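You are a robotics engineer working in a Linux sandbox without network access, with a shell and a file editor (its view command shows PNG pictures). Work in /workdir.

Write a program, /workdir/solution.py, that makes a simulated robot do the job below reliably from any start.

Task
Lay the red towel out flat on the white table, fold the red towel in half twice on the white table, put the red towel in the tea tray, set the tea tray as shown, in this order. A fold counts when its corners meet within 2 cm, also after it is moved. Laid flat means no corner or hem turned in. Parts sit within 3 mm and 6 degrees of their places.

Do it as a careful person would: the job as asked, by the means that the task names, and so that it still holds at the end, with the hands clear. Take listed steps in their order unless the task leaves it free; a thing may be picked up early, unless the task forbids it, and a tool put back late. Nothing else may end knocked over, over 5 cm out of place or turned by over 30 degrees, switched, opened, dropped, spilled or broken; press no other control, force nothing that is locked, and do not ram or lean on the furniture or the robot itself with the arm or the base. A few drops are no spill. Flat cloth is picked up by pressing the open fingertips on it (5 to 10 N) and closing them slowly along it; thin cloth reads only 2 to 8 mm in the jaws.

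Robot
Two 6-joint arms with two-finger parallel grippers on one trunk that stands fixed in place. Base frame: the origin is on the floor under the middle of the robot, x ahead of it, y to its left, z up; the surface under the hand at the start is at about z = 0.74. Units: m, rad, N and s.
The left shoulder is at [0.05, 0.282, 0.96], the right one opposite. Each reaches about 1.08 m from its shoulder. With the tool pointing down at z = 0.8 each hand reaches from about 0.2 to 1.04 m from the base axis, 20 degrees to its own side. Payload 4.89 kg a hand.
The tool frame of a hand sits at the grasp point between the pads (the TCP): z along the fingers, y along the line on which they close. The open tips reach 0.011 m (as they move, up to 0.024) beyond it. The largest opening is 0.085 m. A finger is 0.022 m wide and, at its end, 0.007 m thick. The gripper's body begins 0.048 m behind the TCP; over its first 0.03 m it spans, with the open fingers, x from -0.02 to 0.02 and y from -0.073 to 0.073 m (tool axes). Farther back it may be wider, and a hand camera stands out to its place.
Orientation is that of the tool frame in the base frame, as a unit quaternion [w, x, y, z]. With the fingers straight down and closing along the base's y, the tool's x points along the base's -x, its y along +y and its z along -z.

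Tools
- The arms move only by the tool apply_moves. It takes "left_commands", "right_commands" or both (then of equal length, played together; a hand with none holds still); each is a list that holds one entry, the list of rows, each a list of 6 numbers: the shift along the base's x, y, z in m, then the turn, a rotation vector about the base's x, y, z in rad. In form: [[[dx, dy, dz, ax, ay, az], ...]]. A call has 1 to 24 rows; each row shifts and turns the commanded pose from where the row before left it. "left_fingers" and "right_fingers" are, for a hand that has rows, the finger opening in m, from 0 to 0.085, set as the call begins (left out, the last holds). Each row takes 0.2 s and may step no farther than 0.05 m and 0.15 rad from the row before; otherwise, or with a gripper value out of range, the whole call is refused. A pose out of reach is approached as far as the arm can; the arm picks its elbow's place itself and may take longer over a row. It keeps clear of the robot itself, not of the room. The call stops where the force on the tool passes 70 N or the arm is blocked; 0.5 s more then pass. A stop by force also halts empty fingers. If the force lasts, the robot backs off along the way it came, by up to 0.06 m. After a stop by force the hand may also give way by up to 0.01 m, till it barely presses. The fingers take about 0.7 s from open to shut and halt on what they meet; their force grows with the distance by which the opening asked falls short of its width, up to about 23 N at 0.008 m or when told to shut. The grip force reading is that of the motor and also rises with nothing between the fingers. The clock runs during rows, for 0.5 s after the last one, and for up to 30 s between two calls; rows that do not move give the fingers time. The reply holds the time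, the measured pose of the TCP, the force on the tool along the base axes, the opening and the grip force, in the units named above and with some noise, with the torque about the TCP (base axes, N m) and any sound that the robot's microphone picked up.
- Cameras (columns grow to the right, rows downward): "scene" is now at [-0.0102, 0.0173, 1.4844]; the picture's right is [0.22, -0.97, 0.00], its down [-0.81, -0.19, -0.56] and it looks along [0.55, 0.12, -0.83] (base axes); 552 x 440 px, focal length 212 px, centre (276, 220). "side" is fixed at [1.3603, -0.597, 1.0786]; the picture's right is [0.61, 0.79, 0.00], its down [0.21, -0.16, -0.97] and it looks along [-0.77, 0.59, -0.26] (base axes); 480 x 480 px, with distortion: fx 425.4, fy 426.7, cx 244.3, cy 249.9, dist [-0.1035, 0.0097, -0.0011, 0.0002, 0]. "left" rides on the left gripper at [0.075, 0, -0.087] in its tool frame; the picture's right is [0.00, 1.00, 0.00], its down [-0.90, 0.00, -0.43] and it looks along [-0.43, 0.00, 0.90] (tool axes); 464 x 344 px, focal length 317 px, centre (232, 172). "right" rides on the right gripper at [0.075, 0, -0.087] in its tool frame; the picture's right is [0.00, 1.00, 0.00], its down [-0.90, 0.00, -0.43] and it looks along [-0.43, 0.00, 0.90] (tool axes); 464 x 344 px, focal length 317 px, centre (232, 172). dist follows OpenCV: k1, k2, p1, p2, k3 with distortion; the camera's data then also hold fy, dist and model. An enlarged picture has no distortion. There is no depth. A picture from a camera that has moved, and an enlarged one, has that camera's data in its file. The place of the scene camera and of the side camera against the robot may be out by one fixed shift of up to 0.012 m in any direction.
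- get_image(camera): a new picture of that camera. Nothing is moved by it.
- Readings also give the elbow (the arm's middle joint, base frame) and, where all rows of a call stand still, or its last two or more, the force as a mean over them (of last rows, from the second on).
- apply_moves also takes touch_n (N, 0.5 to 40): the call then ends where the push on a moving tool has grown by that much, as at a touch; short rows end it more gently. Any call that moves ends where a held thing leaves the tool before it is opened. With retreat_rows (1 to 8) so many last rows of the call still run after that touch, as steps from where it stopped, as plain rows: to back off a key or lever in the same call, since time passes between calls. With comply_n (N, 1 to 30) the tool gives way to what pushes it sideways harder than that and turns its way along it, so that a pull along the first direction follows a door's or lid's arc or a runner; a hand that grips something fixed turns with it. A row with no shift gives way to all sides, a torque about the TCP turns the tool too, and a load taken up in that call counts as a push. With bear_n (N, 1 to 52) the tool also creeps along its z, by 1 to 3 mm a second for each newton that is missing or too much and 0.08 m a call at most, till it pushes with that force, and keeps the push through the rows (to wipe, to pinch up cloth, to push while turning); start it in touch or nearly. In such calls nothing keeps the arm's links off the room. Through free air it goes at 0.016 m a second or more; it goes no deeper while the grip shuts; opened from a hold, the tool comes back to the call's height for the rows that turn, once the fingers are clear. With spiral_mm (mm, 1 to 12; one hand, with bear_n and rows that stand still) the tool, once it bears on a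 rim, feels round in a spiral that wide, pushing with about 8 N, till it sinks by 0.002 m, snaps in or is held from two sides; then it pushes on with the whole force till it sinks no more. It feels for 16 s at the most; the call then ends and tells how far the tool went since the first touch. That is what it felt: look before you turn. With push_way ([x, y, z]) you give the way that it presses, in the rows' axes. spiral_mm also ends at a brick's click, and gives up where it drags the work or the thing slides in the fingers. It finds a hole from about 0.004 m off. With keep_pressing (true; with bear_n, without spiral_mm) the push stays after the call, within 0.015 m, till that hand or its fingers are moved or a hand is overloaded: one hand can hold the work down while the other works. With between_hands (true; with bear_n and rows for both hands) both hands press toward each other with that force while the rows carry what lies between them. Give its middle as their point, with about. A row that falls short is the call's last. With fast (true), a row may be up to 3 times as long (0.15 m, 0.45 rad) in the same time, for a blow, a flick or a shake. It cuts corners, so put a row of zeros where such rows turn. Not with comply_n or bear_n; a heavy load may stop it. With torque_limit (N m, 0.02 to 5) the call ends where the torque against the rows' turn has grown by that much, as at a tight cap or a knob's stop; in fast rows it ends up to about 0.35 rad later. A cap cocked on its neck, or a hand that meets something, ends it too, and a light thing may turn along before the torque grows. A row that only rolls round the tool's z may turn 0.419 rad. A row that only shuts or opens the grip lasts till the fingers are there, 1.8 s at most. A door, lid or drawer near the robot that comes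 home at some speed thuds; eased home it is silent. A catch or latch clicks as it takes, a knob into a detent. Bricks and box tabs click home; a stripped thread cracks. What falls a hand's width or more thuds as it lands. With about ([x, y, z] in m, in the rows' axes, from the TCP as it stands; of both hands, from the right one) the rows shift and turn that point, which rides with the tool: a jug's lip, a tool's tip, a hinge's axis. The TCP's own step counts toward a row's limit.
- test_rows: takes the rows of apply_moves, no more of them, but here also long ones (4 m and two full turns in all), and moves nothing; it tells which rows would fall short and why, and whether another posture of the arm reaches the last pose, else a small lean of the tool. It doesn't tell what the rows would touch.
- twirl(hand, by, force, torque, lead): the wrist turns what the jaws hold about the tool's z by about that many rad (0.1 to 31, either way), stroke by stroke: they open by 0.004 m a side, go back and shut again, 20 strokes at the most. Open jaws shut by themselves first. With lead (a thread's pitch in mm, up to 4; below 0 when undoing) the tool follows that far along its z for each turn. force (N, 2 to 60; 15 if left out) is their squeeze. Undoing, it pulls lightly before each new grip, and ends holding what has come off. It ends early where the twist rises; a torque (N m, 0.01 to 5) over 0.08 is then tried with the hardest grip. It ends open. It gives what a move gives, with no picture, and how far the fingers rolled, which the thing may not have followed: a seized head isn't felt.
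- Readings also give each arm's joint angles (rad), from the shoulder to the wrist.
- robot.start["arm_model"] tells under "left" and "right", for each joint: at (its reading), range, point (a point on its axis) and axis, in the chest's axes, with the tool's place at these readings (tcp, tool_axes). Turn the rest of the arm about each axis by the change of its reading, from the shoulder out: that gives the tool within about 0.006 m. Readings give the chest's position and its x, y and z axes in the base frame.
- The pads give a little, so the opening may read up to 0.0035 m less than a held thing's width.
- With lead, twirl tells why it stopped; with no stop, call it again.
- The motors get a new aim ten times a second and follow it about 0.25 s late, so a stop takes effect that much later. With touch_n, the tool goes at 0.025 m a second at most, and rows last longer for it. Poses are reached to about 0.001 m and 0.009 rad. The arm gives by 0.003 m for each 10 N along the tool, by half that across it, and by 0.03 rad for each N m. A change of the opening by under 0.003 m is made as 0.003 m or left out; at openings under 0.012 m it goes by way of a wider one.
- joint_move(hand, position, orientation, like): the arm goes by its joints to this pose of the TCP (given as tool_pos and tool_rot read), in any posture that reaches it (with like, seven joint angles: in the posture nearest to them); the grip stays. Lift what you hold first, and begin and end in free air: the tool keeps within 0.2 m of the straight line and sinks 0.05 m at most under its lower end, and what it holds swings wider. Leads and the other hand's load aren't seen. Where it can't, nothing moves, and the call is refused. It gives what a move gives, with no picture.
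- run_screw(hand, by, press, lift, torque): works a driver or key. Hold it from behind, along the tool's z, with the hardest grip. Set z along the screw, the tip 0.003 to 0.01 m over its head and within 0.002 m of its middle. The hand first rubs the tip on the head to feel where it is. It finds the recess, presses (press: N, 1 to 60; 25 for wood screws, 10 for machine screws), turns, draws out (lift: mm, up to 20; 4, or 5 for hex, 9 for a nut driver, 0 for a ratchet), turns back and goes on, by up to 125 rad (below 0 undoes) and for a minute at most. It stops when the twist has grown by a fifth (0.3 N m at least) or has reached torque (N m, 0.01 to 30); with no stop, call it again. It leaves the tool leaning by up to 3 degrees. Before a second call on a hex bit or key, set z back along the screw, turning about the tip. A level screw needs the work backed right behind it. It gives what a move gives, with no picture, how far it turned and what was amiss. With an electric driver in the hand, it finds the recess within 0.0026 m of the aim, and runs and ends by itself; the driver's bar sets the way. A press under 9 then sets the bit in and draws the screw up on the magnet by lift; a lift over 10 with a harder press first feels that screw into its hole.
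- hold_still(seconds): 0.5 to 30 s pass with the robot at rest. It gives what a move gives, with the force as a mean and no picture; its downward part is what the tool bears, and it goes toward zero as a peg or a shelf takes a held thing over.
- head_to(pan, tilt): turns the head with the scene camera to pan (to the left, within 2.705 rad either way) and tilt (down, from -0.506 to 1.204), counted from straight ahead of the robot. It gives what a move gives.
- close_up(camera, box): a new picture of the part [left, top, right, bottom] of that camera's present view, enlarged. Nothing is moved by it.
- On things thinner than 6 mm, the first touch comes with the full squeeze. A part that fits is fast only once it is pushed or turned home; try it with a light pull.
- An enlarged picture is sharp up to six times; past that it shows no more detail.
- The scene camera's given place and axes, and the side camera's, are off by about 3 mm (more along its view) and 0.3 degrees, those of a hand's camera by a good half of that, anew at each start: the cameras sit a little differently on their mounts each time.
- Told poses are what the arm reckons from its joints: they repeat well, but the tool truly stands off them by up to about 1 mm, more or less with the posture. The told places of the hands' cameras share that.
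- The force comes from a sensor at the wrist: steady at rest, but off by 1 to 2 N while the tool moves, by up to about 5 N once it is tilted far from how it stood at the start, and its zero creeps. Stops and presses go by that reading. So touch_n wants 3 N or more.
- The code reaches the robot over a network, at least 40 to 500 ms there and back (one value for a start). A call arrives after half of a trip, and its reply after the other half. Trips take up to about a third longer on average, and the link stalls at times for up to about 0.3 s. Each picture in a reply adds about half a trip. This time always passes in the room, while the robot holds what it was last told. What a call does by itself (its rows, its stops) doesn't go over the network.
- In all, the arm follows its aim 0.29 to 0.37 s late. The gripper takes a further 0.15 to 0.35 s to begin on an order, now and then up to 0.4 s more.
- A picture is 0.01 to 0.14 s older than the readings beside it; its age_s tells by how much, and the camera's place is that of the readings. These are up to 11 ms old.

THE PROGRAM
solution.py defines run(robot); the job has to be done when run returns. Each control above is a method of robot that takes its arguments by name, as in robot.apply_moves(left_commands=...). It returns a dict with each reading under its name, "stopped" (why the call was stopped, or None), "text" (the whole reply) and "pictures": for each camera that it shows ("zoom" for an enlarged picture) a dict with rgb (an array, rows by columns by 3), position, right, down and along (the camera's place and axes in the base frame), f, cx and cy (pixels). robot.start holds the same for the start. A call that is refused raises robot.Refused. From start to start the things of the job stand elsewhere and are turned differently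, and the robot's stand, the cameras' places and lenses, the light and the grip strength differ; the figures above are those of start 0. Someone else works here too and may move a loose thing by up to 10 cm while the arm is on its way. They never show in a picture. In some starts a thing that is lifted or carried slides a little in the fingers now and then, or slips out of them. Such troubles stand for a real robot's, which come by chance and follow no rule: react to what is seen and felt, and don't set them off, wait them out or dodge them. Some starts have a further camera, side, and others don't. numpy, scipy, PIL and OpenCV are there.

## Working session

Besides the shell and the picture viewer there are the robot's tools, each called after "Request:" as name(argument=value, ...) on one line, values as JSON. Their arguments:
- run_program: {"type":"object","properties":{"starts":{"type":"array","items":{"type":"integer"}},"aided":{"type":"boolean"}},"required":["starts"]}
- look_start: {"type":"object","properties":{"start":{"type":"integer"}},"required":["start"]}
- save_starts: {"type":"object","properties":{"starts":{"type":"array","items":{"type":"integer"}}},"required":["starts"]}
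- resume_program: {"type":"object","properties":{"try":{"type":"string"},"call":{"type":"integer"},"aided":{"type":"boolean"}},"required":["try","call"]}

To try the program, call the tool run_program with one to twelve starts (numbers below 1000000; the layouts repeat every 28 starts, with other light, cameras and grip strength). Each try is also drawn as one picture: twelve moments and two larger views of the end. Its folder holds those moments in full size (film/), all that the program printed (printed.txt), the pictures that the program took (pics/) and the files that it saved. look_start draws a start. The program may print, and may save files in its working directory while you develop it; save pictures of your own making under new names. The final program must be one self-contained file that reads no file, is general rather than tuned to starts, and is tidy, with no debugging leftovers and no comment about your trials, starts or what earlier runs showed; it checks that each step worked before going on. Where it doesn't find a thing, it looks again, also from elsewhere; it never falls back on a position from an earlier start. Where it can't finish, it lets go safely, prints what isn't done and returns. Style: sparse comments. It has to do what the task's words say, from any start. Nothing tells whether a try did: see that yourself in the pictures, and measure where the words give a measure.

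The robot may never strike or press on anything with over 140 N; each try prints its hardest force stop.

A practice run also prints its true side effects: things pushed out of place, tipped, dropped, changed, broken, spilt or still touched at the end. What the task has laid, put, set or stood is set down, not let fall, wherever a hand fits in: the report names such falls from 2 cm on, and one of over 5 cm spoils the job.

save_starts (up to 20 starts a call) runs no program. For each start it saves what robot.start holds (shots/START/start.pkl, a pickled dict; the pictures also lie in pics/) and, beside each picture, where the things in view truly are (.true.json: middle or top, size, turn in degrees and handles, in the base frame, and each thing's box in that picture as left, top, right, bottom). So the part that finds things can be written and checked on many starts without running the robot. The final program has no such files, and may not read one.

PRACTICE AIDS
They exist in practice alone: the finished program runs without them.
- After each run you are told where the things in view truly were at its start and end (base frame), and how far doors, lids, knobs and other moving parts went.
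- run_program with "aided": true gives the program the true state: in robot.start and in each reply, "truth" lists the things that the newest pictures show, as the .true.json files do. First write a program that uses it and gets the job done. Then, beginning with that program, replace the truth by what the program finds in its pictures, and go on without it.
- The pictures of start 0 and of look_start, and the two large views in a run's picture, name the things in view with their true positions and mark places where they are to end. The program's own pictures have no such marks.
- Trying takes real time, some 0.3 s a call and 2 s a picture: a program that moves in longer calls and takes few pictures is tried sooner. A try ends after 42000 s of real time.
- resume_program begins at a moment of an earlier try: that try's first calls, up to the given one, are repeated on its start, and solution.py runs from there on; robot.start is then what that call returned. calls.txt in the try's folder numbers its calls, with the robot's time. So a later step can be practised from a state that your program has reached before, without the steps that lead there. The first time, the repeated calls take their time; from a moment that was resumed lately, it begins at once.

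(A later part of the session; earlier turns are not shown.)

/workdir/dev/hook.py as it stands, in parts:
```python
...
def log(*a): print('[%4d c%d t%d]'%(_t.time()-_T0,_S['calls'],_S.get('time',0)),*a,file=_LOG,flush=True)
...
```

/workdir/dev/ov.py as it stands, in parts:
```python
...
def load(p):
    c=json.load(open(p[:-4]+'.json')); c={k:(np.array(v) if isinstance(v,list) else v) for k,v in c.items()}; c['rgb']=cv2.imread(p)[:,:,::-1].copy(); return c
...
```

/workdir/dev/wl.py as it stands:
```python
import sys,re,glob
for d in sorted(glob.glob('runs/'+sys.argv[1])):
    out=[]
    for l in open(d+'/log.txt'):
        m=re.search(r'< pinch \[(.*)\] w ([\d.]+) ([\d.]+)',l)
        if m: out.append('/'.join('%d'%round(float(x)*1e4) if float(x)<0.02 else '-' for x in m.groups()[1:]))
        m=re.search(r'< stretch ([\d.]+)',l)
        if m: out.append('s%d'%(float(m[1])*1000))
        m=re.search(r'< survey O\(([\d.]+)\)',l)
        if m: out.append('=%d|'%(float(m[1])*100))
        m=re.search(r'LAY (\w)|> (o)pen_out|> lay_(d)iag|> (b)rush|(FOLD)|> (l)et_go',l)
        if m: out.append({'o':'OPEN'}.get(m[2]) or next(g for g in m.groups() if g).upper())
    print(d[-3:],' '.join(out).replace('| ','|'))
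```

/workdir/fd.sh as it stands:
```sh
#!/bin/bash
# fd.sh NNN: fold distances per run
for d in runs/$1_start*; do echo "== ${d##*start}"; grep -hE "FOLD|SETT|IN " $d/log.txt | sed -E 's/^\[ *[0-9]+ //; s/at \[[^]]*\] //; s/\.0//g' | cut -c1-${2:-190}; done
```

Request:
run_program(starts=[211,212,213,214,215,216,217,218,219,220,221,222], aided=true)

```text
start 211: the program ran to its end; ended at 717 s after 299 calls; force stops 0; side effects: none; picture: runs/099_start211/film.png
truly, at the start (base frame, m): red towel middle [0.93, -0.049, 0.768], its own corners [[0.955, -0.044, 0.741], [1.036, -0.049, 0.741], [0.87, -0.022, 0.755], [0.772, -0.105, 0.743]], 17% lying open; white table top [0.87, 0.085, 0.74], turned 0.0 degrees; tea tray top [0.395, -0.138, 0.744], turned 0.0 degrees; glass holder middle [0.244, 0.095, 0.755], turned 1.0 degrees; gold-rimmed tea glass middle [0.28, 0.195, 0.78], turned -160.0 degrees; glass holder middle [0.362, 0.095, 0.755], turned -7.0 degrees; gold-rimmed tea glass middle [0.37, 0.183, 0.78], turned -26.0 degrees; glass holder middle [0.439, 0.097, 0.755], turned -12.0 degrees; gold-rimmed tea glass middle [0.492, 0.19, 0.78], turned 51.0 degrees; sugar shaker middle [0.514, 0.102, 0.772], turned -5.0 degrees; tea tray middle [0.395, -0.095, 0.752], turned 0.0 degrees; tea tray leaflet middle [0.44, 0.344, 0.873], turned 0.0 degrees; hex nut middle [0.64, 0.543, 0.809], turned 90.0 degrees; fixings tray middle [0.66, 0.57, 0.82], turned 90.0 degrees; upholstery button middle [0.52, 0.5, 0.806], turned 90.0 degrees; hex nut middle [0.641, 0.582, 0.809], turned 91.0 degrees
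truly, at the end (base frame, m): red towel middle [0.402, -0.127, 0.748], its own corners [[0.301, -0.048, 0.745], [0.292, -0.055, 0.749], [0.294, -0.052, 0.75], [0.292, -0.056, 0.753]], 27% lying open; white table top [0.87, 0.085, 0.74], turned 0.0 degrees; tea tray top [0.395, -0.138, 0.744], turned 0.0 degrees; glass holder middle [0.29, 0.006, 0.759], turned -12.0 degrees; gold-rimmed tea glass middle [0.354, 0.006, 0.789], turned -173.0 degrees; glass holder middle [0.354, 0.006, 0.759], turned -46.0 degrees; gold-rimmed tea glass middle [0.29, 0.006, 0.789], turned -26.0 degrees; glass holder middle [0.421, 0.005, 0.759], turned -13.0 degrees; gold-rimmed tea glass middle [0.42, 0.006, 0.789], turned 51.0 degrees; sugar shaker middle [0.492, 0.005, 0.776], turned -6.0 degrees; tea tray middle [0.395, -0.095, 0.752], turned 0.0 degrees; tea tray leaflet middle [0.44, 0.344, 0.873], turned 0.0 degrees
Done.

start 212: the program ran to its end; ended at 595 s after 309 calls; force stops 0; side effects: none; picture: runs/099_start212/film.png
truly, at the start (base frame, m): red towel middle [0.93, -0.049, 0.768], its own corners [[0.955, -0.044, 0.741], [1.036, -0.049, 0.741], [0.87, -0.022, 0.755], [0.772, -0.105, 0.743]], 17% lying open; white table top [0.87, 0.085, 0.74], turned 0.0 degrees; tea tray top [0.395, -0.138, 0.744], turned 0.0 degrees; glass holder middle [0.347, 0.111, 0.755], turned -88.0 degrees; gold-rimmed tea glass middle [0.256, 0.119, 0.78], turned 77.0 degrees; glass holder middle [0.444, 0.107, 0.755], turned 107.0 degrees; gold-rimmed tea glass middle [0.365, 0.206, 0.78], turned -4.0 degrees; glass holder middle [0.552, 0.2, 0.755], turned 160.0 degrees; gold-rimmed tea glass middle [0.446, 0.199, 0.78], turned -6.0 degrees; sugar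 shaker middle [0.528, 0.112, 0.772], turned -17.0 degrees; tea tray leaflet middle [0.44, 0.344, 0.873], turned 0.0 degrees; tea tray middle [0.395, -0.095, 0.752], turned 0.0 degrees; button press ram middle [0.36, 0.55, 0.896], slid to 0.0 (shut 0.0, open 0.042); fixings tray middle [0.66, 0.57, 0.82], turned 90.0 degrees; upholstery button middle [0.52, 0.59, 0.806], turned 90.0 degrees; button press lever middle [0.375, 0.582, 1.125], turned to -0.0 degrees (shut 0.0, open 80.0)
truly, at the end (base frame, m): red towel middle [0.404, -0.137, 0.749], its own corners [[0.298, -0.053, 0.745], [0.304, -0.073, 0.745], [0.3, -0.053, 0.755], [0.298, -0.05, 0.747]], 26% lying open; white table top [0.87, 0.085, 0.74], turned 0.0 degrees; tea tray top [0.395, -0.138, 0.744], turned 0.0 degrees; glass holder middle [0.29, 0.006, 0.759], turned -118.0 degrees; gold-rimmed tea glass middle [0.291, 0.006, 0.789], turned 65.0 degrees; glass holder middle [0.355, 0.005, 0.759], turned 66.0 degrees; gold-rimmed tea glass middle [0.421, 0.006, 0.789], turned -5.0 degrees; glass holder middle [0.421, 0.006, 0.759], turned 130.0 degrees; gold-rimmed tea glass middle [0.356, 0.006, 0.789], turned -7.0 degrees; sugar shaker middle [0.493, 0.005, 0.776], turned -18.0 degrees; tea tray middle [0.395, -0.095, 0.752], turned 0.0 degrees; tea tray leaflet middle [0.44, 0.344, 0.873], turned 0.0 degrees
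truly, parts that move: button press ram slides from 0 (shut) to 42 (open) mm: 0 at the start, 0 to 0 on the way, 0 at the end; button press lever turns from 0 (shut) to 80 (open) degrees: -0 at the start, -0 to -0 on the way, -0 at the end
Done.

start 213: the program ran to its end; ended at 579 s after 275 calls; force stops 0; side effects: none; picture: runs/099_start213/film.png
truly, at the start (base frame, m): red towel middle [0.93, -0.099, 0.768], its own corners [[0.955, -0.094, 0.741], [1.036, -0.099, 0.741], [0.87, -0.072, 0.755], [0.772, -0.155, 0.743]], 17% lying open; white table top [0.87, 0.035, 0.74], turned 0.0 degrees; tea tray top [0.395, -0.188, 0.744], turned 0.0 degrees; glass holder middle [0.256, 0.053, 0.755], turned -4.0 degrees; gold-rimmed tea glass middle [0.28, 0.132, 0.78], turned -14.0 degrees; glass holder middle [0.343, 0.052, 0.755], turned -3.0 degrees; gold-rimmed tea glass middle [0.395, 0.134, 0.78], turned -36.0 degrees; glass holder middle [0.503, 0.129, 0.755], turned -72.0 degrees; gold-rimmed tea glass middle [0.591, 0.137, 0.78], turned 113.0 degrees; sugar shaker middle [0.468, 0.046, 0.772], turned -7.0 degrees; tea tray leaflet middle [0.436, 0.303, 0.873], turned -1.0 degrees; button press ram middle [0.36, 0.5, 0.896], slid to 0.0 (shut 0.0, open 0.042); tea tray middle [0.395, -0.145, 0.752], turned 0.0 degrees; upholstery button middle [0.52, 0.45, 0.806], turned 90.0 degrees; button press lever middle [0.375, 0.532, 1.125], turned to -0.0 degrees (shut 0.0, open 80.0); upholstery button middle [0.52, 0.495, 0.806], turned 90.0 degrees
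truly, at the end (base frame, m): red towel middle [0.4, -0.185, 0.747], its own corners [[0.294, -0.11, 0.746], [0.295, -0.112, 0.745], [0.294, -0.103, 0.75], [0.293, -0.104, 0.748]], 27% lying open; white table top [0.87, 0.035, 0.74], turned 0.0 degrees; tea tray top [0.395, -0.188, 0.744], turned 0.0 degrees; glass holder middle [0.291, -0.044, 0.759], turned -40.0 degrees; gold-rimmed tea glass middle [0.291, -0.044, 0.789], turned -28.0 degrees; glass holder middle [0.355, -0.044, 0.759], turned -11.0 degrees; gold-rimmed tea glass middle [0.355, -0.044, 0.789], turned -37.0 degrees; glass holder middle [0.421, -0.045, 0.759], turned -97.0 degrees; gold-rimmed tea glass middle [0.421, -0.045, 0.789], turned 112.0 degrees; sugar shaker middle [0.493, -0.046, 0.776], turned -13.0 degrees; tea tray middle [0.395, -0.145, 0.752], turned 0.0 degrees; tea tray leaflet middle [0.436, 0.303, 0.873], turned -1.0 degrees
truly, parts that move: button press ram slides from 0 (shut) to 42 (open) mm: 0 at the start, 0 to 0 on the way, 0 at the end; button press lever turns from 0 (shut) to 80 (open) degrees: -0 at the start, -0 to -0 on the way, -0 at the end
Done.

start 214: the program ran to its end; ended at 522 s after 274 calls; force stops 0; side effects: none; picture: runs/099_start214/film.png
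truly, at the start (base frame, m): red towel middle [0.93, -0.049, 0.768], its own corners [[0.955, -0.044, 0.741], [1.036, -0.049, 0.741], [0.87, -0.022, 0.755], [0.772, -0.105, 0.743]], 17% lying open; white table top [0.87, 0.085, 0.74], turned 0.0 degrees; tea tray top [0.395, -0.138, 0.744], turned 0.0 degrees; glass holder middle [0.252, 0.124, 0.755], turned 74.0 degrees; gold-rimmed tea glass middle [0.269, 0.2, 0.78], turned 6.0 degrees; glass holder middle [0.35, 0.123, 0.755], turned 100.0 degrees; gold-rimmed tea glass middle [0.444, 0.203, 0.78], turned -96.0 degrees; glass holder middle [0.429, 0.112, 0.755], turned -79.0 degrees; gold-rimmed tea glass middle [0.518, 0.192, 0.78], turned 86.0 degrees; sugar shaker middle [0.518, 0.107, 0.772], turned 83.0 degrees; tea tray leaflet middle [0.44, 0.344, 0.873], turned 0.0 degrees; upholstery button middle [0.52, 0.5, 0.806], turned 90.0 degrees; upholstery button middle [0.52, 0.545, 0.806], turned 90.0 degrees; tea tray middle [0.395, -0.095, 0.752], turned 0.0 degrees; fixings tray middle [0.66, 0.57, 0.82], turned 90.0 degrees; button press ram middle [0.36, 0.55, 0.896], slid to 0.0 (shut 0.0, open 0.042)
truly, at the end (base frame, m): red towel middle [0.394, -0.138, 0.747], its own corners [[0.286, -0.062, 0.747], [0.293, -0.064, 0.745], [0.286, -0.062, 0.755], [0.287, -0.063, 0.753]], 26% lying open; white table top [0.87, 0.085, 0.74], turned 0.0 degrees; tea tray top [0.395, -0.138, 0.744], turned 0.0 degrees; glass holder middle [0.289, 0.006, 0.759], turned 32.0 degrees; gold-rimmed tea glass middle [0.289, 0.007, 0.789], turned -6.0 degrees; glass holder middle [0.421, 0.005, 0.759], turned 100.0 degrees; gold-rimmed tea glass middle [0.355, 0.006, 0.789], turned -96.0 degrees; glass holder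 middle [0.355, 0.006, 0.759], turned -113.0 degrees; gold-rimmed tea glass middle [0.42, 0.005, 0.789], turned 86.0 degrees; sugar shaker middle [0.493, 0.004, 0.776], turned 82.0 degrees; tea tray middle [0.395, -0.095, 0.752], turned 0.0 degrees; tea tray leaflet middle [0.44, 0.344, 0.873], turned 0.0 degrees
truly, parts that move: button press ram slides from 0 (shut) to 42 (open) mm: 0 at the start, 0 to 0 on the way, 0 at the end; button press lever turns from 0 (shut) to 80 (open) degrees: -0 at the start, -0 to -0 on the way, -0 at the end
Done.

start 215: the program ran to its end; ended at 638 s after 293 calls; force stops 0; side effects: none; picture: runs/099_start215/film.png
truly, at the start (base frame, m): red towel middle [0.93, -0.049, 0.768], its own corners [[0.955, -0.044, 0.741], [1.036, -0.049, 0.741], [0.87, -0.022, 0.755], [0.772, -0.105, 0.743]], 17% lying open; white table top [0.87, 0.085, 0.74], turned 0.0 degrees; tea tray top [0.395, -0.138, 0.744], turned 0.0 degrees; glass holder middle [0.247, 0.101, 0.755], turned 1.0 degrees; gold-rimmed tea glass middle [0.284, 0.184, 0.78], turned -70.0 degrees; glass holder middle [0.314, 0.096, 0.755], turned -7.0 degrees; gold-rimmed tea glass middle [0.433, 0.187, 0.78], turned -9.0 degrees; glass holder middle [0.462, 0.103, 0.755], turned -99.0 degrees; gold-rimmed tea glass middle [0.53, 0.188, 0.78], turned -102.0 degrees; sugar shaker middle [0.55, 0.113, 0.772], turned -7.0 degrees; hex nut middle [0.686, 0.509, 0.809], turned 93.0 degrees; hex nut middle [0.641, 0.511, 0.809], turned 89.0 degrees; hex nut middle [0.64, 0.544, 0.809], turned 90.0 degrees; hex nut middle [0.686, 0.545, 0.809], turned 92.0 degrees; fixings tray middle [0.66, 0.57, 0.82], turned 90.0 degrees; tea tray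 leaflet middle [0.445, 0.334, 0.873], turned 1.0 degrees
truly, at the end (base frame, m): red towel middle [0.399, -0.137, 0.747], its own corners [[0.293, -0.064, 0.746], [0.293, -0.072, 0.745], [0.293, -0.055, 0.751], [0.293, -0.057, 0.749]], 26% lying open; white table top [0.87, 0.085, 0.74], turned 0.0 degrees; tea tray top [0.395, -0.138, 0.744], turned 0.0 degrees; glass holder middle [0.355, 0.007, 0.759], turned -20.0 degrees; gold-rimmed tea glass middle [0.29, 0.005, 0.789], turned -83.0 degrees; glass holder middle [0.29, 0.005, 0.759], turned 15.0 degrees; gold-rimmed tea glass middle [0.355, 0.007, 0.789], turned -11.0 degrees; glass holder middle [0.422, 0.005, 0.759], turned -72.0 degrees; gold-rimmed tea glass middle [0.422, 0.005, 0.789], turned -92.0 degrees; sugar shaker middle [0.493, 0.005, 0.776], turned -7.0 degrees; tea tray middle [0.395, -0.095, 0.752], turned 0.0 degrees; tea tray leaflet middle [0.445, 0.334, 0.873], turned 1.0 degrees
truly, parts that move: button press lever turns from 0 (shut) to 80 (open) degrees: -0 at the start, -0 to -0 on the way, -0 at the end
Trying again: the tea glass is not where it was
Done.

start 216: the program ran to its end; ended at 648 s after 309 calls; force stops 0; side effects: none; picture: runs/099_start216/film.png
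truly, at the start (base frame, m): red towel middle [0.93, -0.049, 0.768], its own corners [[0.955, -0.044, 0.741], [1.036, -0.049, 0.741], [0.87, -0.022, 0.755], [0.772, -0.105, 0.743]], 17% lying open; white table top [0.87, 0.085, 0.74], turned 0.0 degrees; tea tray top [0.395, -0.138, 0.744], turned 0.0 degrees; glass holder middle [0.277, 0.106, 0.755], turned 5.0 degrees; gold-rimmed tea glass middle [0.259, 0.198, 0.78], turned -126.0 degrees; glass holder middle [0.37, 0.105, 0.755], turned 93.0 degrees; gold-rimmed tea glass middle [0.344, 0.179, 0.78], turned -11.0 degrees; glass holder middle [0.437, 0.116, 0.755], turned -3.0 degrees; gold-rimmed tea glass middle [0.479, 0.203, 0.78], turned 4.0 degrees; sugar shaker middle [0.534, 0.133, 0.772], turned 1.0 degrees; tea tray leaflet middle [0.44, 0.344, 0.873], turned 0.0 degrees; upholstery button middle [0.52, 0.5, 0.806], turned 90.0 degrees; fixings tray middle [0.66, 0.57, 0.82], turned 90.0 degrees; hex nut middle [0.685, 0.58, 0.809], turned 92.0 degrees; hex nut middle [0.641, 0.582, 0.809], turned 91.0 degrees; upholstery button middle [0.52, 0.545, 0.806], turned 90.0 degrees
truly, at the end (base frame, m): red towel middle [0.402, -0.134, 0.748], its own corners [[0.297, -0.058, 0.746], [0.302, -0.059, 0.745], [0.293, -0.054, 0.751], [0.291, -0.056, 0.748]], 27% lying open; white table top [0.87, 0.085, 0.74], turned 0.0 degrees; tea tray top [0.395, -0.138, 0.744], turned 0.0 degrees; glass holder middle [0.289, 0.006, 0.759], turned -47.0 degrees; gold-rimmed tea glass middle [0.354, 0.006, 0.789], turned -138.0 degrees; glass holder middle [0.354, 0.005, 0.759], turned 122.0 degrees; gold-rimmed tea glass middle [0.289, 0.006, 0.789], turned -11.0 degrees; glass holder middle [0.421, 0.005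, 0.759], turned -15.0 degrees; gold-rimmed tea glass middle [0.421, 0.004, 0.789], turned 4.0 degrees; sugar shaker middle [0.493, 0.005, 0.776], turned 1.0 degrees; tea tray middle [0.395, -0.095, 0.752], turned 0.0 degrees; tea tray leaflet middle [0.44, 0.344, 0.873], turned 0.0 degrees
truly, parts that move: button press lever turns from 0 (shut) to 80 (open) degrees: -0 at the start, -0 to -0 on the way, -0 at the end
Done.

start 217: the program ran to its end; ended at 564 s after 281 calls; force stops 0; side effects: none; picture: runs/099_start217/film.png
truly, at the start (base frame, m): red towel middle [0.93, -0.049, 0.768], its own corners [[0.955, -0.044, 0.741], [1.036, -0.049, 0.741], [0.87, -0.022, 0.755], [0.772, -0.105, 0.743]], 17% lying open; white table top [0.87, 0.085, 0.74], turned 0.0 degrees; tea tray top [0.395, -0.138, 0.744], turned 0.0 degrees; glass holder middle [0.256, 0.102, 0.755], turned 150.0 degrees; gold-rimmed tea glass middle [0.294, 0.191, 0.78], turned -2.0 degrees; glass holder middle [0.354, 0.097, 0.755], turned -174.0 degrees; gold-rimmed tea glass middle [0.366, 0.175, 0.78], turned 15.0 degrees; glass holder middle [0.433, 0.098, 0.755], turned 5.0 degrees; gold-rimmed tea glass middle [0.451, 0.185, 0.78], turned 31.0 degrees; sugar shaker middle [0.54, 0.175, 0.772], turned 125.0 degrees; tea tray leaflet middle [0.45, 0.332, 0.873], turned 0.0 degrees; upholstery button middle [0.52, 0.5, 0.806], turned 90.0 degrees; button press lever middle [0.375, 0.582, 1.125], turned to -0.0 degrees (shut 0.0, open 80.0); button press ram middle [0.36, 0.55, 0.896], slid to 0.0 (shut 0.0, open 0.042); upholstery button middle [0.52, 0.545, 0.806], turned 90.0 degrees; upholstery button middle [0.52, 0.59, 0.806], turned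 90.0 degrees
truly, at the end (base frame, m): red towel middle [0.406, -0.127, 0.748], its own corners [[0.301, -0.054, 0.746], [0.305, -0.051, 0.745], [0.297, -0.046, 0.749], [0.301, -0.048, 0.747]], 26% lying open; white table top [0.87, 0.085, 0.74], turned 0.0 degrees; tea tray top [0.395, -0.138, 0.744], turned 0.0 degrees; glass holder middle [0.421, 0.006, 0.759], turned 133.0 degrees; gold-rimmed tea glass middle [0.421, 0.005, 0.789], turned -13.0 degrees; glass holder middle [0.29, 0.006, 0.759], turned 146.0 degrees; gold-rimmed tea glass middle [0.29, 0.006, 0.789], turned 15.0 degrees; glass holder middle [0.354, 0.006, 0.759], turned -75.0 degrees; gold-rimmed tea glass middle [0.355, 0.007, 0.789], turned 31.0 degrees; sugar shaker middle [0.494, 0.005, 0.776], turned 125.0 degrees; tea tray middle [0.395, -0.095, 0.752], turned 0.0 degrees; tea tray leaflet middle [0.45, 0.332, 0.873], turned 0.0 degrees
truly, parts that move: button press lever turns from 0 (shut) to 80 (open) degrees: -0 at the start, -0 to -0 on the way, -0 at the end; button press ram slides from 0 (shut) to 42 (open) mm: 0 at the start, 0 to 0 on the way, 0 at the end
Done.

start 218: the program ran to its end; ended at 597 s after 313 calls; force stops 0; side effects: none; picture: runs/099_start218/film.png
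truly, at the start (base frame, m): red towel middle [0.93, -0.049, 0.768], its own corners [[0.955, -0.044, 0.741], [1.036, -0.049, 0.741], [0.87, -0.022, 0.755], [0.772, -0.105, 0.743]], 17% lying open; white table top [0.87, 0.085, 0.74], turned 0.0 degrees; tea tray top [0.395, -0.138, 0.744], turned 0.0 degrees; glass holder middle [0.264, 0.103, 0.755], turned -176.0 degrees; gold-rimmed tea glass middle [0.271, 0.193, 0.78], turned 71.0 degrees; glass holder middle [0.343, 0.105, 0.755], turned -116.0 degrees; gold-rimmed tea glass middle [0.366, 0.184, 0.78], turned 11.0 degrees; glass holder middle [0.437, 0.134, 0.755], turned 6.0 degrees; gold-rimmed tea glass middle [0.509, 0.191, 0.78], turned -180.0 degrees; sugar shaker middle [0.537, 0.097, 0.772], turned 6.0 degrees; tea tray leaflet middle [0.44, 0.344, 0.873], turned 0.0 degrees; upholstery button middle [0.52, 0.545, 0.806], turned 90.0 degrees; fixings tray middle [0.66, 0.57, 0.82], turned 90.0 degrees; hex nut middle [0.641, 0.582, 0.809], turned 92.0 degrees; hex nut middle [0.684, 0.58, 0.809], turned 92.0 degrees; upholstery button middle [0.52, 0.59, 0.806], turned 90.0 degrees
truly, at the end (base frame, m): red towel middle [0.395, -0.13, 0.748], its own corners [[0.294, -0.046, 0.746], [0.296, -0.053, 0.745], [0.295, -0.043, 0.75], [0.293, -0.044, 0.748]], 26% lying open; white table top [0.87, 0.085, 0.74], turned 0.0 degrees; tea tray top [0.395, -0.138, 0.744], turned 0.0 degrees; glass holder middle [0.29, 0.005, 0.759], turned 143.0 degrees; gold-rimmed tea glass middle [0.355, 0.006, 0.789], turned 59.0 degrees; glass holder middle [0.355, 0.006, 0.759], turned -151.0 degrees; gold-rimmed tea glass middle [0.29, 0.005, 0.789], turned 11.0 degrees; glass holder middle [0.421, 0.006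, 0.759], turned 8.0 degrees; gold-rimmed tea glass middle [0.421, 0.006, 0.789], turned 180.0 degrees; sugar shaker middle [0.493, 0.005, 0.776], turned 6.0 degrees; tea tray middle [0.395, -0.095, 0.752], turned 0.0 degrees; tea tray leaflet middle [0.44, 0.344, 0.873], turned 0.0 degrees
truly, parts that move: button press lever turns from 0 (shut) to 80 (open) degrees: -0 at the start, -0 to -0 on the way, -0 at the end; button press ram slides from 0 (shut) to 42 (open) mm: 0 at the start, 0 to 0 on the way, 0 at the end
Trying again: stopped in row 5 (right hand): the held thing left the tool; the commanded pose is now the measured one
Done.

start 219: the program ran to its end; ended at 761 s after 383 calls; force stops 0; side effects: none; picture: runs/099_start219/film.png
truly, at the start (base frame, m): red towel middle [0.93, -0.049, 0.768], its own corners [[0.955, -0.044, 0.741], [1.036, -0.049, 0.741], [0.87, -0.022, 0.755], [0.772, -0.105, 0.743]], 17% lying open; white table top [0.87, 0.085, 0.74], turned 0.0 degrees; tea tray top [0.395, -0.138, 0.744], turned 0.0 degrees; glass holder middle [0.268, 0.097, 0.755], turned -76.0 degrees; gold-rimmed tea glass middle [0.28, 0.192, 0.78], turned 0.0 degrees; glass holder middle [0.353, 0.094, 0.755], turned 0.0 degrees; gold-rimmed tea glass middle [0.354, 0.182, 0.78], turned 2.0 degrees; glass holder middle [0.448, 0.11, 0.755], turned -128.0 degrees; gold-rimmed tea glass middle [0.452, 0.189, 0.78], turned -6.0 degrees; sugar shaker middle [0.533, 0.149, 0.772], turned 74.0 degrees; tea tray leaflet middle [0.448, 0.332, 0.873], turned 0.0 degrees; upholstery button middle [0.52, 0.5, 0.806], turned 90.0 degrees; tea tray middle [0.395, -0.095, 0.752], turned 0.0 degrees; button press ram middle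 [0.36, 0.55, 0.896], slid to 0.0 (shut 0.0, open 0.042); button press lever middle [0.375, 0.582, 1.125], turned to -0.0 degrees (shut 0.0, open 80.0); upholstery button middle [0.52, 0.545, 0.806], turned 90.0 degrees
truly, at the end (base frame, m): red towel middle [0.401, -0.127, 0.747], its own corners [[0.295, -0.051, 0.746], [0.299, -0.049, 0.745], [0.293, -0.048, 0.753], [0.292, -0.048, 0.752]], 27% lying open; white table top [0.87, 0.085, 0.74], turned 0.0 degrees; tea tray top [0.395, -0.138, 0.744], turned 0.0 degrees; glass holder middle [0.289, 0.006, 0.759], turned -109.0 degrees; gold-rimmed tea glass middle [0.354, 0.006, 0.789], turned -10.0 degrees; glass holder middle [0.355, 0.006, 0.759], turned -46.0 degrees; gold-rimmed tea glass middle [0.289, 0.006, 0.789], turned -9.0 degrees; glass holder middle [0.42, 0.005, 0.759], turned -174.0 degrees; gold-rimmed tea glass middle [0.42, 0.005, 0.789], turned -5.0 degrees; sugar shaker middle [0.493, 0.004, 0.776], turned 74.0 degrees; tea tray middle [0.395, -0.095, 0.752], turned 0.0 degrees; tea tray leaflet middle [0.448, 0.332, 0.873], turned 0.0 degrees
truly, parts that move: button press ram slides from 0 (shut) to 42 (open) mm: 0 at the start, 0 to 0 on the way, 0 at the end; button press lever turns from 0 (shut) to 80 (open) degrees: -0 at the start, -0 to -0 on the way, -0 at the end
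Done.

start 220: the program ran to its end; ended at 829 s after 419 calls; force stops 0; side effects: none; picture: runs/099_start220/film.png
truly, at the start (base frame, m): red towel middle [0.93, -0.099, 0.768], its own corners [[0.955, -0.094, 0.741], [1.036, -0.099, 0.741], [0.87, -0.072, 0.755], [0.772, -0.155, 0.743]], 17% lying open; white table top [0.87, 0.035, 0.74], turned 0.0 degrees; tea tray top [0.395, -0.188, 0.744], turned 0.0 degrees; glass holder middle [0.246, 0.048, 0.755], turned 168.0 degrees; gold-rimmed tea glass middle [0.258, 0.149, 0.78], turned -8.0 degrees; glass holder middle [0.326, 0.051, 0.755], turned -159.0 degrees; gold-rimmed tea glass middle [0.361, 0.149, 0.78], turned -14.0 degrees; glass holder middle [0.435, 0.058, 0.755], turned 34.0 degrees; gold-rimmed tea glass middle [0.445, 0.144, 0.78], turned -1.0 degrees; sugar shaker middle [0.528, 0.13, 0.772], turned 70.0 degrees; hex nut middle [0.686, 0.458, 0.809], turned 93.0 degrees; hex nut middle [0.642, 0.46, 0.809], turned 89.0 degrees; hex nut middle [0.686, 0.495, 0.809], turned 92.0 degrees; hex nut middle [0.64, 0.493, 0.809], turned 90.0 degrees; fixings tray middle [0.66, 0.52, 0.82], turned 90.0 degrees; hex nut middle [0.685, 0.53, 0.809], turned 92.0 degrees
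truly, at the end (base frame, m): red towel middle [0.399, -0.187, 0.748], its own corners [[0.298, -0.103, 0.745], [0.303, -0.126, 0.751], [0.288, -0.117, 0.752], [0.29, -0.118, 0.754]], 26% lying open; white table top [0.87, 0.035, 0.74], turned 0.0 degrees; tea tray top [0.395, -0.188, 0.744], turned 0.0 degrees; glass holder middle [0.421, -0.046, 0.759], turned 76.0 degrees; gold-rimmed tea glass middle [0.29, -0.044, 0.789], turned -29.0 degrees; glass holder middle [0.29, -0.044, 0.759], turned -170.0 degrees; gold-rimmed tea glass middle [0.357, -0.044, 0.789], turned -14.0 degrees; glass holder middle [0.356, -0.045, 0.759], turned -5.0 degrees; gold-rimmed tea glass middle [0.421, -0.046, 0.789], turned -1.0 degrees; sugar shaker middle [0.493, -0.045, 0.776], turned 69.0 degrees; tea tray middle [0.395, -0.145, 0.752], turned 0.0 degrees; tea tray leaflet middle [0.439, 0.299, 0.873], turned -1.0 degrees
truly, parts that move: button press lever turns from 0 (shut) to 80 (open) degrees: -0 at the start, -0 to -0 on the way, -0 at the end
Trying again: the glass holder is not where it was
Done.

start 221: the program ran to its end; ended at 987 s after 470 calls; force stops 0; side effects: none; picture: runs/099_start221/film.png
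truly, at the start (base frame, m): red towel middle [0.93, -0.049, 0.768], its own corners [[0.955, -0.044, 0.741], [1.036, -0.049, 0.741], [0.87, -0.022, 0.755], [0.772, -0.105, 0.743]], 17% lying open; white table top [0.87, 0.085, 0.74], turned 0.0 degrees; tea tray top [0.395, -0.138, 0.744], turned 0.0 degrees; glass holder middle [0.276, 0.1, 0.755], turned -98.0 degrees; gold-rimmed tea glass middle [0.275, 0.182, 0.78], turned 151.0 degrees; glass holder middle [0.375, 0.094, 0.755], turned 5.0 degrees; gold-rimmed tea glass middle [0.369, 0.188, 0.78], turned -82.0 degrees; glass holder middle [0.492, 0.096, 0.755], turned -11.0 degrees; gold-rimmed tea glass middle [0.456, 0.189, 0.78], turned 13.0 degrees; sugar shaker middle [0.539, 0.18, 0.772], turned -68.0 degrees; tea tray leaflet middle [0.468, 0.341, 0.873], turned 0.0 degrees; tea tray middle [0.395, -0.095, 0.752], turned 0.0 degrees; upholstery button middle [0.52, 0.5, 0.806], turned 90.0 degrees; button press lever middle [0.375, 0.582, 1.125], turned to -0.0 degrees (shut 0.0, open 80.0); button press ram middle [0.36, 0.55, 0.896], slid to 0.0 (shut 0.0, open 0.042); upholstery button middle [0.52, 0.545, 0.806], turned 90.0 degrees
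truly, at the end (base frame, m): red towel middle [0.399, -0.133, 0.748], its own corners [[0.288, -0.06, 0.745], [0.293, -0.057, 0.745], [0.289, -0.06, 0.75], [0.288, -0.059, 0.749]], 26% lying open; white table top [0.87, 0.085, 0.74], turned 0.0 degrees; tea tray top [0.395, -0.138, 0.744], turned 0.0 degrees; glass holder middle [0.289, 0.005, 0.759], turned -149.0 degrees; gold-rimmed tea glass middle [0.289, 0.005, 0.789], turned 140.0 degrees; glass holder middle [0.355, 0.005, 0.759], turned -42.0 degrees; gold-rimmed tea glass middle [0.355, 0.006, 0.789], turned -82.0 degrees; glass holder middle [0.42, 0.004, 0.759], turned -74.0 degrees; gold-rimmed tea glass middle [0.42, 0.004, 0.789], turned 13.0 degrees; sugar shaker middle [0.493, 0.005, 0.776], turned -68.0 degrees; tea tray middle [0.395, -0.095, 0.752], turned 0.0 degrees; tea tray leaflet middle [0.468, 0.341, 0.873], turned 0.0 degrees
truly, parts that move: button press lever turns from 0 (shut) to 80 (open) degrees: -0 at the start, -0 to -0 on the way, -0 at the end; button press ram slides from 0 (shut) to 42 (open) mm: 0 at the start, 0 to 0 on the way, 0 at the end
Starting over, as this failed: put it in the tray
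Looking again: the towel is not in sight
Trying again: the glass holder is not where it was
Done.

start 222: the program ran to its end; ended at 604 s after 299 calls; force stops 0; side effects: none; picture: runs/099_start222/film.png
truly, at the start (base frame, m): red towel middle [0.93, -0.049, 0.768], its own corners [[0.955, -0.044, 0.741], [1.036, -0.049, 0.741], [0.87, -0.022, 0.755], [0.772, -0.105, 0.743]], 17% lying open; white table top [0.87, 0.085, 0.74], turned 0.0 degrees; tea tray top [0.395, -0.138, 0.744], turned 0.0 degrees; glass holder middle [0.288, 0.114, 0.755], turned -3.0 degrees; gold-rimmed tea glass middle [0.283, 0.198, 0.78], turned -164.0 degrees; glass holder middle [0.366, 0.104, 0.755], turned 1.0 degrees; gold-rimmed tea glass middle [0.368, 0.187, 0.78], turned 48.0 degrees; glass holder middle [0.435, 0.098, 0.755], turned 2.0 degrees; gold-rimmed tea glass middle [0.441, 0.179, 0.78], turned 3.0 degrees; sugar shaker middle [0.526, 0.164, 0.772], turned 147.0 degrees; tea tray leaflet middle [0.44, 0.344, 0.873], turned 0.0 degrees; tea tray middle [0.395, -0.095, 0.752], turned 0.0 degrees; upholstery button middle [0.52, 0.5, 0.806], turned 90.0 degrees; button press ram middle [0.36, 0.55, 0.896], slid to 0.0 (shut 0.0, open 0.042); button press lever middle [0.375, 0.582, 1.125], turned to -0.0 degrees (shut 0.0, open 80.0)
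truly, at the end (base frame, m): red towel middle [0.402, -0.128, 0.748], its own corners [[0.299, -0.05, 0.746], [0.303, -0.049, 0.745], [0.296, -0.045, 0.749], [0.298, -0.046, 0.748]], 26% lying open; white table top [0.87, 0.085, 0.74], turned 0.0 degrees; tea tray top [0.395, -0.138, 0.744], turned 0.0 degrees; glass holder middle [0.291, 0.006, 0.759], turned -48.0 degrees; gold-rimmed tea glass middle [0.421, 0.005, 0.789], turned -175.0 degrees; glass holder middle [0.421, 0.005, 0.759], turned -81.0 degrees; gold-rimmed tea glass middle [0.29, 0.006, 0.789], turned 43.0 degrees; glass holder middle [0.356, 0.006, 0.759], turned -44.0 degrees; gold-rimmed tea glass middle [0.356, 0.006, 0.789], turned 3.0 degrees; sugar shaker middle [0.493, 0.005, 0.776], turned 147.0 degrees; tea tray middle [0.395, -0.095, 0.752], turned 0.0 degrees; tea tray leaflet middle [0.44, 0.344, 0.873], turned 0.0 degrees
truly, parts that move: button press ram slides from 0 (shut) to 42 (open) mm: 0 at the start, 0 to 0 on the way, 0 at the end; button press lever turns from 0 (shut) to 80 (open) degrees: -0 at the start, -0 to -0 on the way, -0 at the end
Trying again: stopped in row 6 (right hand): the held thing left the tool; the commanded pose is now the measured one
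Done.
```

```bash
cd /workdir; python3 dev/wl.py '099*'; ./fd.sh 099 165
```

```text
211 =19|=19|OPEN -/25 31/25 D s342 F 12/25 43/25 s406 =83|O 25/28 s410 =91|N 19/25 s423 =100|19/25 FOLD FOLD
212 =20|=20|OPEN -/26 33/26 D s395 F 23/26 s413 =94|N 23/23 s411 =107|B =107|20/23 FOLD FOLD
213 =20|=20|OPEN -/24 33/24 D s437 F 24/24 s414 =102|N 24/24 s415 =106|24/24 FOLD FOLD
214 =20|=20|OPEN -/23 21/23 D s453 F 23/23 s404 =98|N 23/23 s412 =107|23/23 FOLD FOLD
215 =20|=20|OPEN -/29 29/29 D s443 F 26/29 s422 =97|N 29/26 s424 =106|26/26 FOLD FOLD
216 =19|=19|OPEN -/23 36/23 D s432 F 23/23 s414 =96|N 23/23 s412 =105|B =102|23/23 FOLD FOLD
217 =19|=19|OPEN -/27 34/27 D s386 F 23/27 s414 =99|N 23/23 s423 =106|19/23 FOLD FOLD
218 =19|=19|OPEN -/23 23/23 D s451 F 23/19 s415 =96|N 23/23 s422 =105|23/23 FOLD FOLD
219 =19|=19|OPEN -/25 25/25 D s452 F 28/25 s417 =95|O 25/25 s422 =90|B =88|N 15/25 31/25 s401 =100|B =98|O 25/25 s412 =91|N 28/28 s423 =104|25/25 FOLD FOLD
220 =19|=19|OPEN -/23 23/23 D s451 F 23/23 s379 =89|O 23/29 s395 =89|N 23/23 s407 =98|O 32/29 s403 =87|B =88|O 29/23 s403 =88|N 29/29 s411 =101|B =101|23/23 FOLD FOLD
221 =19|=19|OPEN -/29 31/29 D s364 F 24/29 s399 =93|N 24/24 s412 =106|24/24 FOLD FOLD =26|OPEN L =21|OPEN -/31 43/31 D s392 F 29/31 s424 =65|O 24/48 s408 =77|O 24/29 s414 =90|N 24/29 s413 =106|19/24 FOLD FOLD
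222 =19|=19|OPEN -/23 23/23 D s452 F 23/23 s422 =95|N 23/23 s423 =105|19/27 FOLD FOLD
== 211
c105 t285] FOLD1 sides [151, 456, 154, 455] dents [1, 4, 6, 0] top 0.757 D 454 447 9 5 449 452 (885,194,8) (884,192,17) (887,-255,3) (885,-260,1)
c125 t341] FOLD2 sides [156, 224, 149, 224] dents [1, 1, 2, 2] top 0.767 D 8 3 6 2 6 3 (896,-24,4) (898,-22,10) (895,-24,10) (895,-22,12)
c158 t429] IN sides [226, 152, 226, 153] dents [1, 1, 1, 3] top 0.766 D 14 3 12 5 9 4 (301,-48,5) (292,-55,9) (294,-52,10) (292,-56,13)
== 212
c90 t201] FOLD1 sides [157, 452, 152, 450] dents [5, 4, 2, 5] top 0.771 D 447 458 39 18 451 454 (886,194,1) (847,200,4) (886,-257,1) (882,-253,19)
c117 t261] FOLD2 sides [156, 225, 158, 224] dents [5, 1, 3, 6] top 0.777 D 3 39 38 12 13 36 (900,-29,1) (862,-22,1) (898,-31,14) (898,-27,2)
c135 t304] SETTLED sides [150, 233, 164, 228] dents [4, 7, 3, 4] top 0.765 D 3 24 22 10 13 22 (901,-73,1) (880,-80,1) (903,-83,10) (902,-76,2)
c168 t372] IN sides [224, 157, 233, 155] dents [1, 1, 7, 3] top 0.767 D 3 22 20 8 10 23 (298,-53,5) (304,-73,5) (300,-53,15) (298,-50,7)
== 213
c81 t206] FOLD1 sides [156, 457, 155, 453] dents [3, 4, 3, 2] top 0.757 D 447 458 4 18 455 451 (888,142,2) (886,146,1) (886,-313,1) (883,-305,17)
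c101 t256] FOLD2 sides [154, 226, 156, 225] dents [2, 3, 1, 4] top 0.755 D 4 10 4 6 8 7 (896,-77,2) (895,-73,1) (893,-77,10) (893,-80,4)
c134 t332] IN sides [228, 151, 229, 165] dents [6, 3, 4, 4] top 0.758 D 6 10 2 2 8 8 (294,-110,6) (295,-112,5) (294,-103,10) (293,-104,8)
== 214
c80 t191] FOLD1 sides [157, 451, 153, 450] dents [4, 4, 3, 4] top 0.752 D 447 456 2 10 456 447 (888,191,3) (887,191,1) (885,-265,1) (884,-256,6)
c100 t237] FOLD2 sides [153, 226, 150, 224] dents [0, 1, 1, 0] top 0.755 D 10 10 2 5 9 11 (893,-25,3) (892,-26,1) (888,-27,11) (889,-32,10)
c133 t305] IN sides [226, 154, 228, 150] dents [1, 1, 3, 7] top 0.759 D 6 12 7 2 8 10 (286,-62,7) (293,-64,5) (286,-62,15) (287,-63,13)
== 215
c80 t208] FOLD1 sides [157, 456, 154, 454] dents [4, 6, 4, 4] top 0.754 D 451 457 4 2 453 455 (886,192,3) (887,196,1) (885,-261,1) (885,-259,3)
c100 t261] FOLD2 sides [155, 225, 154, 226] dents [0, 1, 4, 2] top 0.756 D 5 9 5 2 7 8 (897,-28,3) (898,-23,1) (892,-26,8) (892,-27,6)
c133 t341] IN sides [230, 153, 228, 164] dents [8, 4, 5, 5] top 0.758 D 7 18 8 2 10 15 (293,-64,6) (293,-72,5) (293,-55,11) (293,-57,9)
== 216
c90 t218] FOLD1 sides [157, 451, 153, 443] dents [3, 8, 5, 3] top 0.757 D 449 456 17 14 450 455 (885,189,2) (872,195,12) (886,-261,1) (884,-260,15)
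c117 t282] FOLD2 sides [161, 226, 159, 229] dents [8, 0, 2, 3] top 0.757 D 6 11 9 8 9 5 (901,-31,1) (894,-25,1) (901,-27,10) (899,-25,2)
c135 t328] SETTLED sides [156, 230, 163, 229] dents [5, 2, 6, 6] top 0.754 D 3 10 8 10 11 9 (891,-75,1) (895,-82,1) (897,-78,10) (893,-73,2)
c168 t401] IN sides [227, 152, 229, 153] dents [1, 1, 2, 7] top 0.76 D 6 11 5 4 7 11 (297,-58,6) (302,-59,5) (293,-54,11) (291,-56,8)
== 217
c80 t197] FOLD1 sides [156, 458, 155, 453] dents [1, 4, 8, 3] top 0.755 D 445 458 2 19 458 445 (886,199,3) (887,199,1) (886,-259,1) (884,-246,15)
c107 t259] FOLD2 sides [156, 230, 165, 230] dents [4, 2, 1, 7] top 0.755 D 6 8 2 8 7 7 (894,-23,3) (895,-22,1) (898,-22,9) (898,-28,3)
c140 t331] IN sides [230, 152, 231, 159] dents [9, 2, 3, 6] top 0.761 D 6 10 5 4 9 5 (301,-54,6) (305,-51,5) (297,-46,9) (301,-48,7)
== 218
c80 t191] FOLD1 sides [155, 455, 156, 455] dents [3, 4, 4, 2] top 0.753 D 451 457 4 7 453 455 (888,192,2) (886,196,1) (885,-261,1) (886,-259,8)
c100 t238] FOLD2 sides [151, 224, 159, 225] dents [3, 2, 2, 1] top 0.755 D 3 9 4 4 6 6 (894,-23,2) (893,-19,1) (892,-25,8) (893,-25,4)
c133 t309] IN sides [226, 150, 228, 152] dents [2, 4, 3, 10] top 0.759 D 3 11 7 3 5 9 (294,-46,6) (296,-53,5) (295,-43,10) (293,-44,8)
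== 219
c165 t372] FOLD1 sides [158, 457, 153, 453] dents [0, 2, 4, 1] top 0.751 D 454 458 5 2 454 458 (885,194,4) (883,198,1) (885,-260,1) (887,-260,2)
c185 t419] FOLD2 sides [159, 224, 161, 229] dents [7, 1, 2, 3] top 0.756 D 6 10 5 2 8 8 (892,-29,2) (891,-24,1) (895,-28,10) (894,-28,8)
c203 t461] SETTLED sides [152, 228, 167, 230] dents [4, 2, 3, 5] top 0.754 D 8 12 2 3 10 10 (890,-76,2) (888,-77,1) (896,-79,10) (895,-76,9)
c229 t518] IN sides [227, 152, 229, 154] dents [1, 1, 2, 11] top 0.758 D 7 10 4 1 7 9 (295,-51,6) (299,-49,5) (293,-48,13) (292,-48,12)
== 220
c178 t403] FOLD1 sides [153, 450, 150, 451] dents [3, 4, 5, 3] top 0.758 D 456 445 20 3 455 446 (885,143,2) (878,133,18) (887,-312,2) (884,-313,1)
c198 t450] FOLD2 sides [157, 225, 145, 225] dents [1, 1, 1, 2] top 0.767 D 21 8 19 3 20 8 (891,-73,1) (884,-84,15) (886,-78,20) (883,-77,20)
c216 t493] SETTLED sides [154, 230, 154, 225] dents [0, 2, 5, 2] top 0.757 D 15 17 24 5 12 16 (895,-128,1) (873,-133,10) (888,-124,11) (888,-128,15)
c242 t548] IN sides [224, 150, 230, 165] dents [1, 1, 2, 11] top 0.758 D 19 17 24 2 18 15 (298,-103,5) (303,-126,11) (288,-117,12) (290,-118,14)
== 221
c80 t193] FOLD1 sides [154, 455, 158, 455] dents [1, 4, 6, 2] top 0.754 D 452 457 4 5 457 452 (885,194,5) (886,194,1) (885,-263,1) (886,-258,1)
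c100 t240] FOLD2 sides [156, 225, 159, 227] dents [4, 2, 2, 2] top 0.755 D 10 9 3 3 7 11 (894,-25,4) (895,-25,1) (893,-32,7) (895,-35,6)
c133 t311] IN sides [219, 147, 234, 173] dents [7, 5, 6, 7] top 0.765 D 22 28 12 7 17 34 (292,-50,9) (301,-42,5) (291,-67,14) (286,-72,11)
c254 t609] FOLD1 sides [155, 459, 158, 454] dents [1, 2, 3, 1] top 0.751 D 456 458 2 3 459 455 (888,196,2) (886,195,1) (886,-263,2) (888,-260,2)
c274 t656] FOLD2 sides [160, 228, 163, 226] dents [6, 1, 8, 1] top 0.757 D 14 11 1 3 11 14 (896,-24,2) (895,-25,1) (900,-34,5) (902,-37,5)
c307 t726] IN sides [227, 152, 226, 152] dents [0, 0, 2, 2] top 0.759 D 4 7 5 1 5 6 (288,-60,5) (293,-57,5) (289,-60,10) (288,-59,9)
== 222
c80 t199] FOLD1 sides [156, 458, 155, 453] dents [1, 3, 5, 2] top 0.753 D 450 459 1 10 458 451 (888,194,2) (887,195,1) (885,-264,1) (887,-256,7)
c100 t248] FOLD2 sides [151, 227, 163, 230] dents [2, 0, 1, 6] top 0.756 D 3 6 1 5 5 5 (897,-24,2) (897,-23,1) (897,-23,7) (897,-27,4)
c133 t321] IN sides [228, 150, 228, 162] dents [9, 3, 2, 10] top 0.761 D 4 9 4 2 6 6 (299,-50,6) (303,-49,5) (296,-45,9) (298,-46,8)
```

```bash
cd /workdir && cat > dev/op2.py <<'E'
import sys,glob,cv2,numpy as np,re,json
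cols=[]
for d in [glob.glob('runs/%s'%a)[0] for a in sys.argv[1:]]:
    L=sorted(glob.glob(d+'/pics/*_left.png'))[1:]
    m=re.search(r'> pinch \{l:(\[.*?\])\} ([\d.]+)',open(d+'/log.txt').read()); p=eval(m[1]); op=float(m[2])
    ims=[]
    for f in L[:2]:
        im=cv2.imread(f); c=json.load(open(f[:-3]+'json'))
        A=np.array([c['right'],c['down'],c['along']])
        def pr(q):
            e=A@(np.array(q)-c['position']); return np.array([c['cx']+c['f']*e[0]/e[2],c['cy']+c['f']*e[1]/e[2]])
        g=np.mgrid[0.1:-0.1:220j,0.08:-0.12:220j]; P=np.stack([g[0]+p[0],g[1]+p[1],0*g[0]+0.746],-1)
        e=(P-c['position'])@A.T; uv=(np.array([c['cx'],c['cy']])+c['f']*e[...,:2]/e[...,2:]).astype(np.float32)
        w=cv2.remap(im,uv[...,0],uv[...,1],cv2.INTER_LINEAR)
        for s in (1,-1):
            o=s*op/2*np.array([-np.sin(p[3]),np.cos(p[3])]); cv2.circle(w,(int((0.08-o[1])*1100),int((0.1-o[0])*1100)),4,(0,255,0),2)
        ims.append(w)
    ims.append(cv2.resize(cv2.imread(L[2])[0:300,110:410],(220,220),interpolation=cv2.INTER_AREA))
    c=np.vstack(ims); cv2.putText(c,d[-3:],(2,14),0,0.45,(0,255,255),1); cols.append(c)
cv2.imwrite('v/m1.png',np.hstack(cols))
E
python3 dev/op2.py 099*211 099*212 099*217 099*221 099*213 099*216 099*218
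```

```text
(no output)
```

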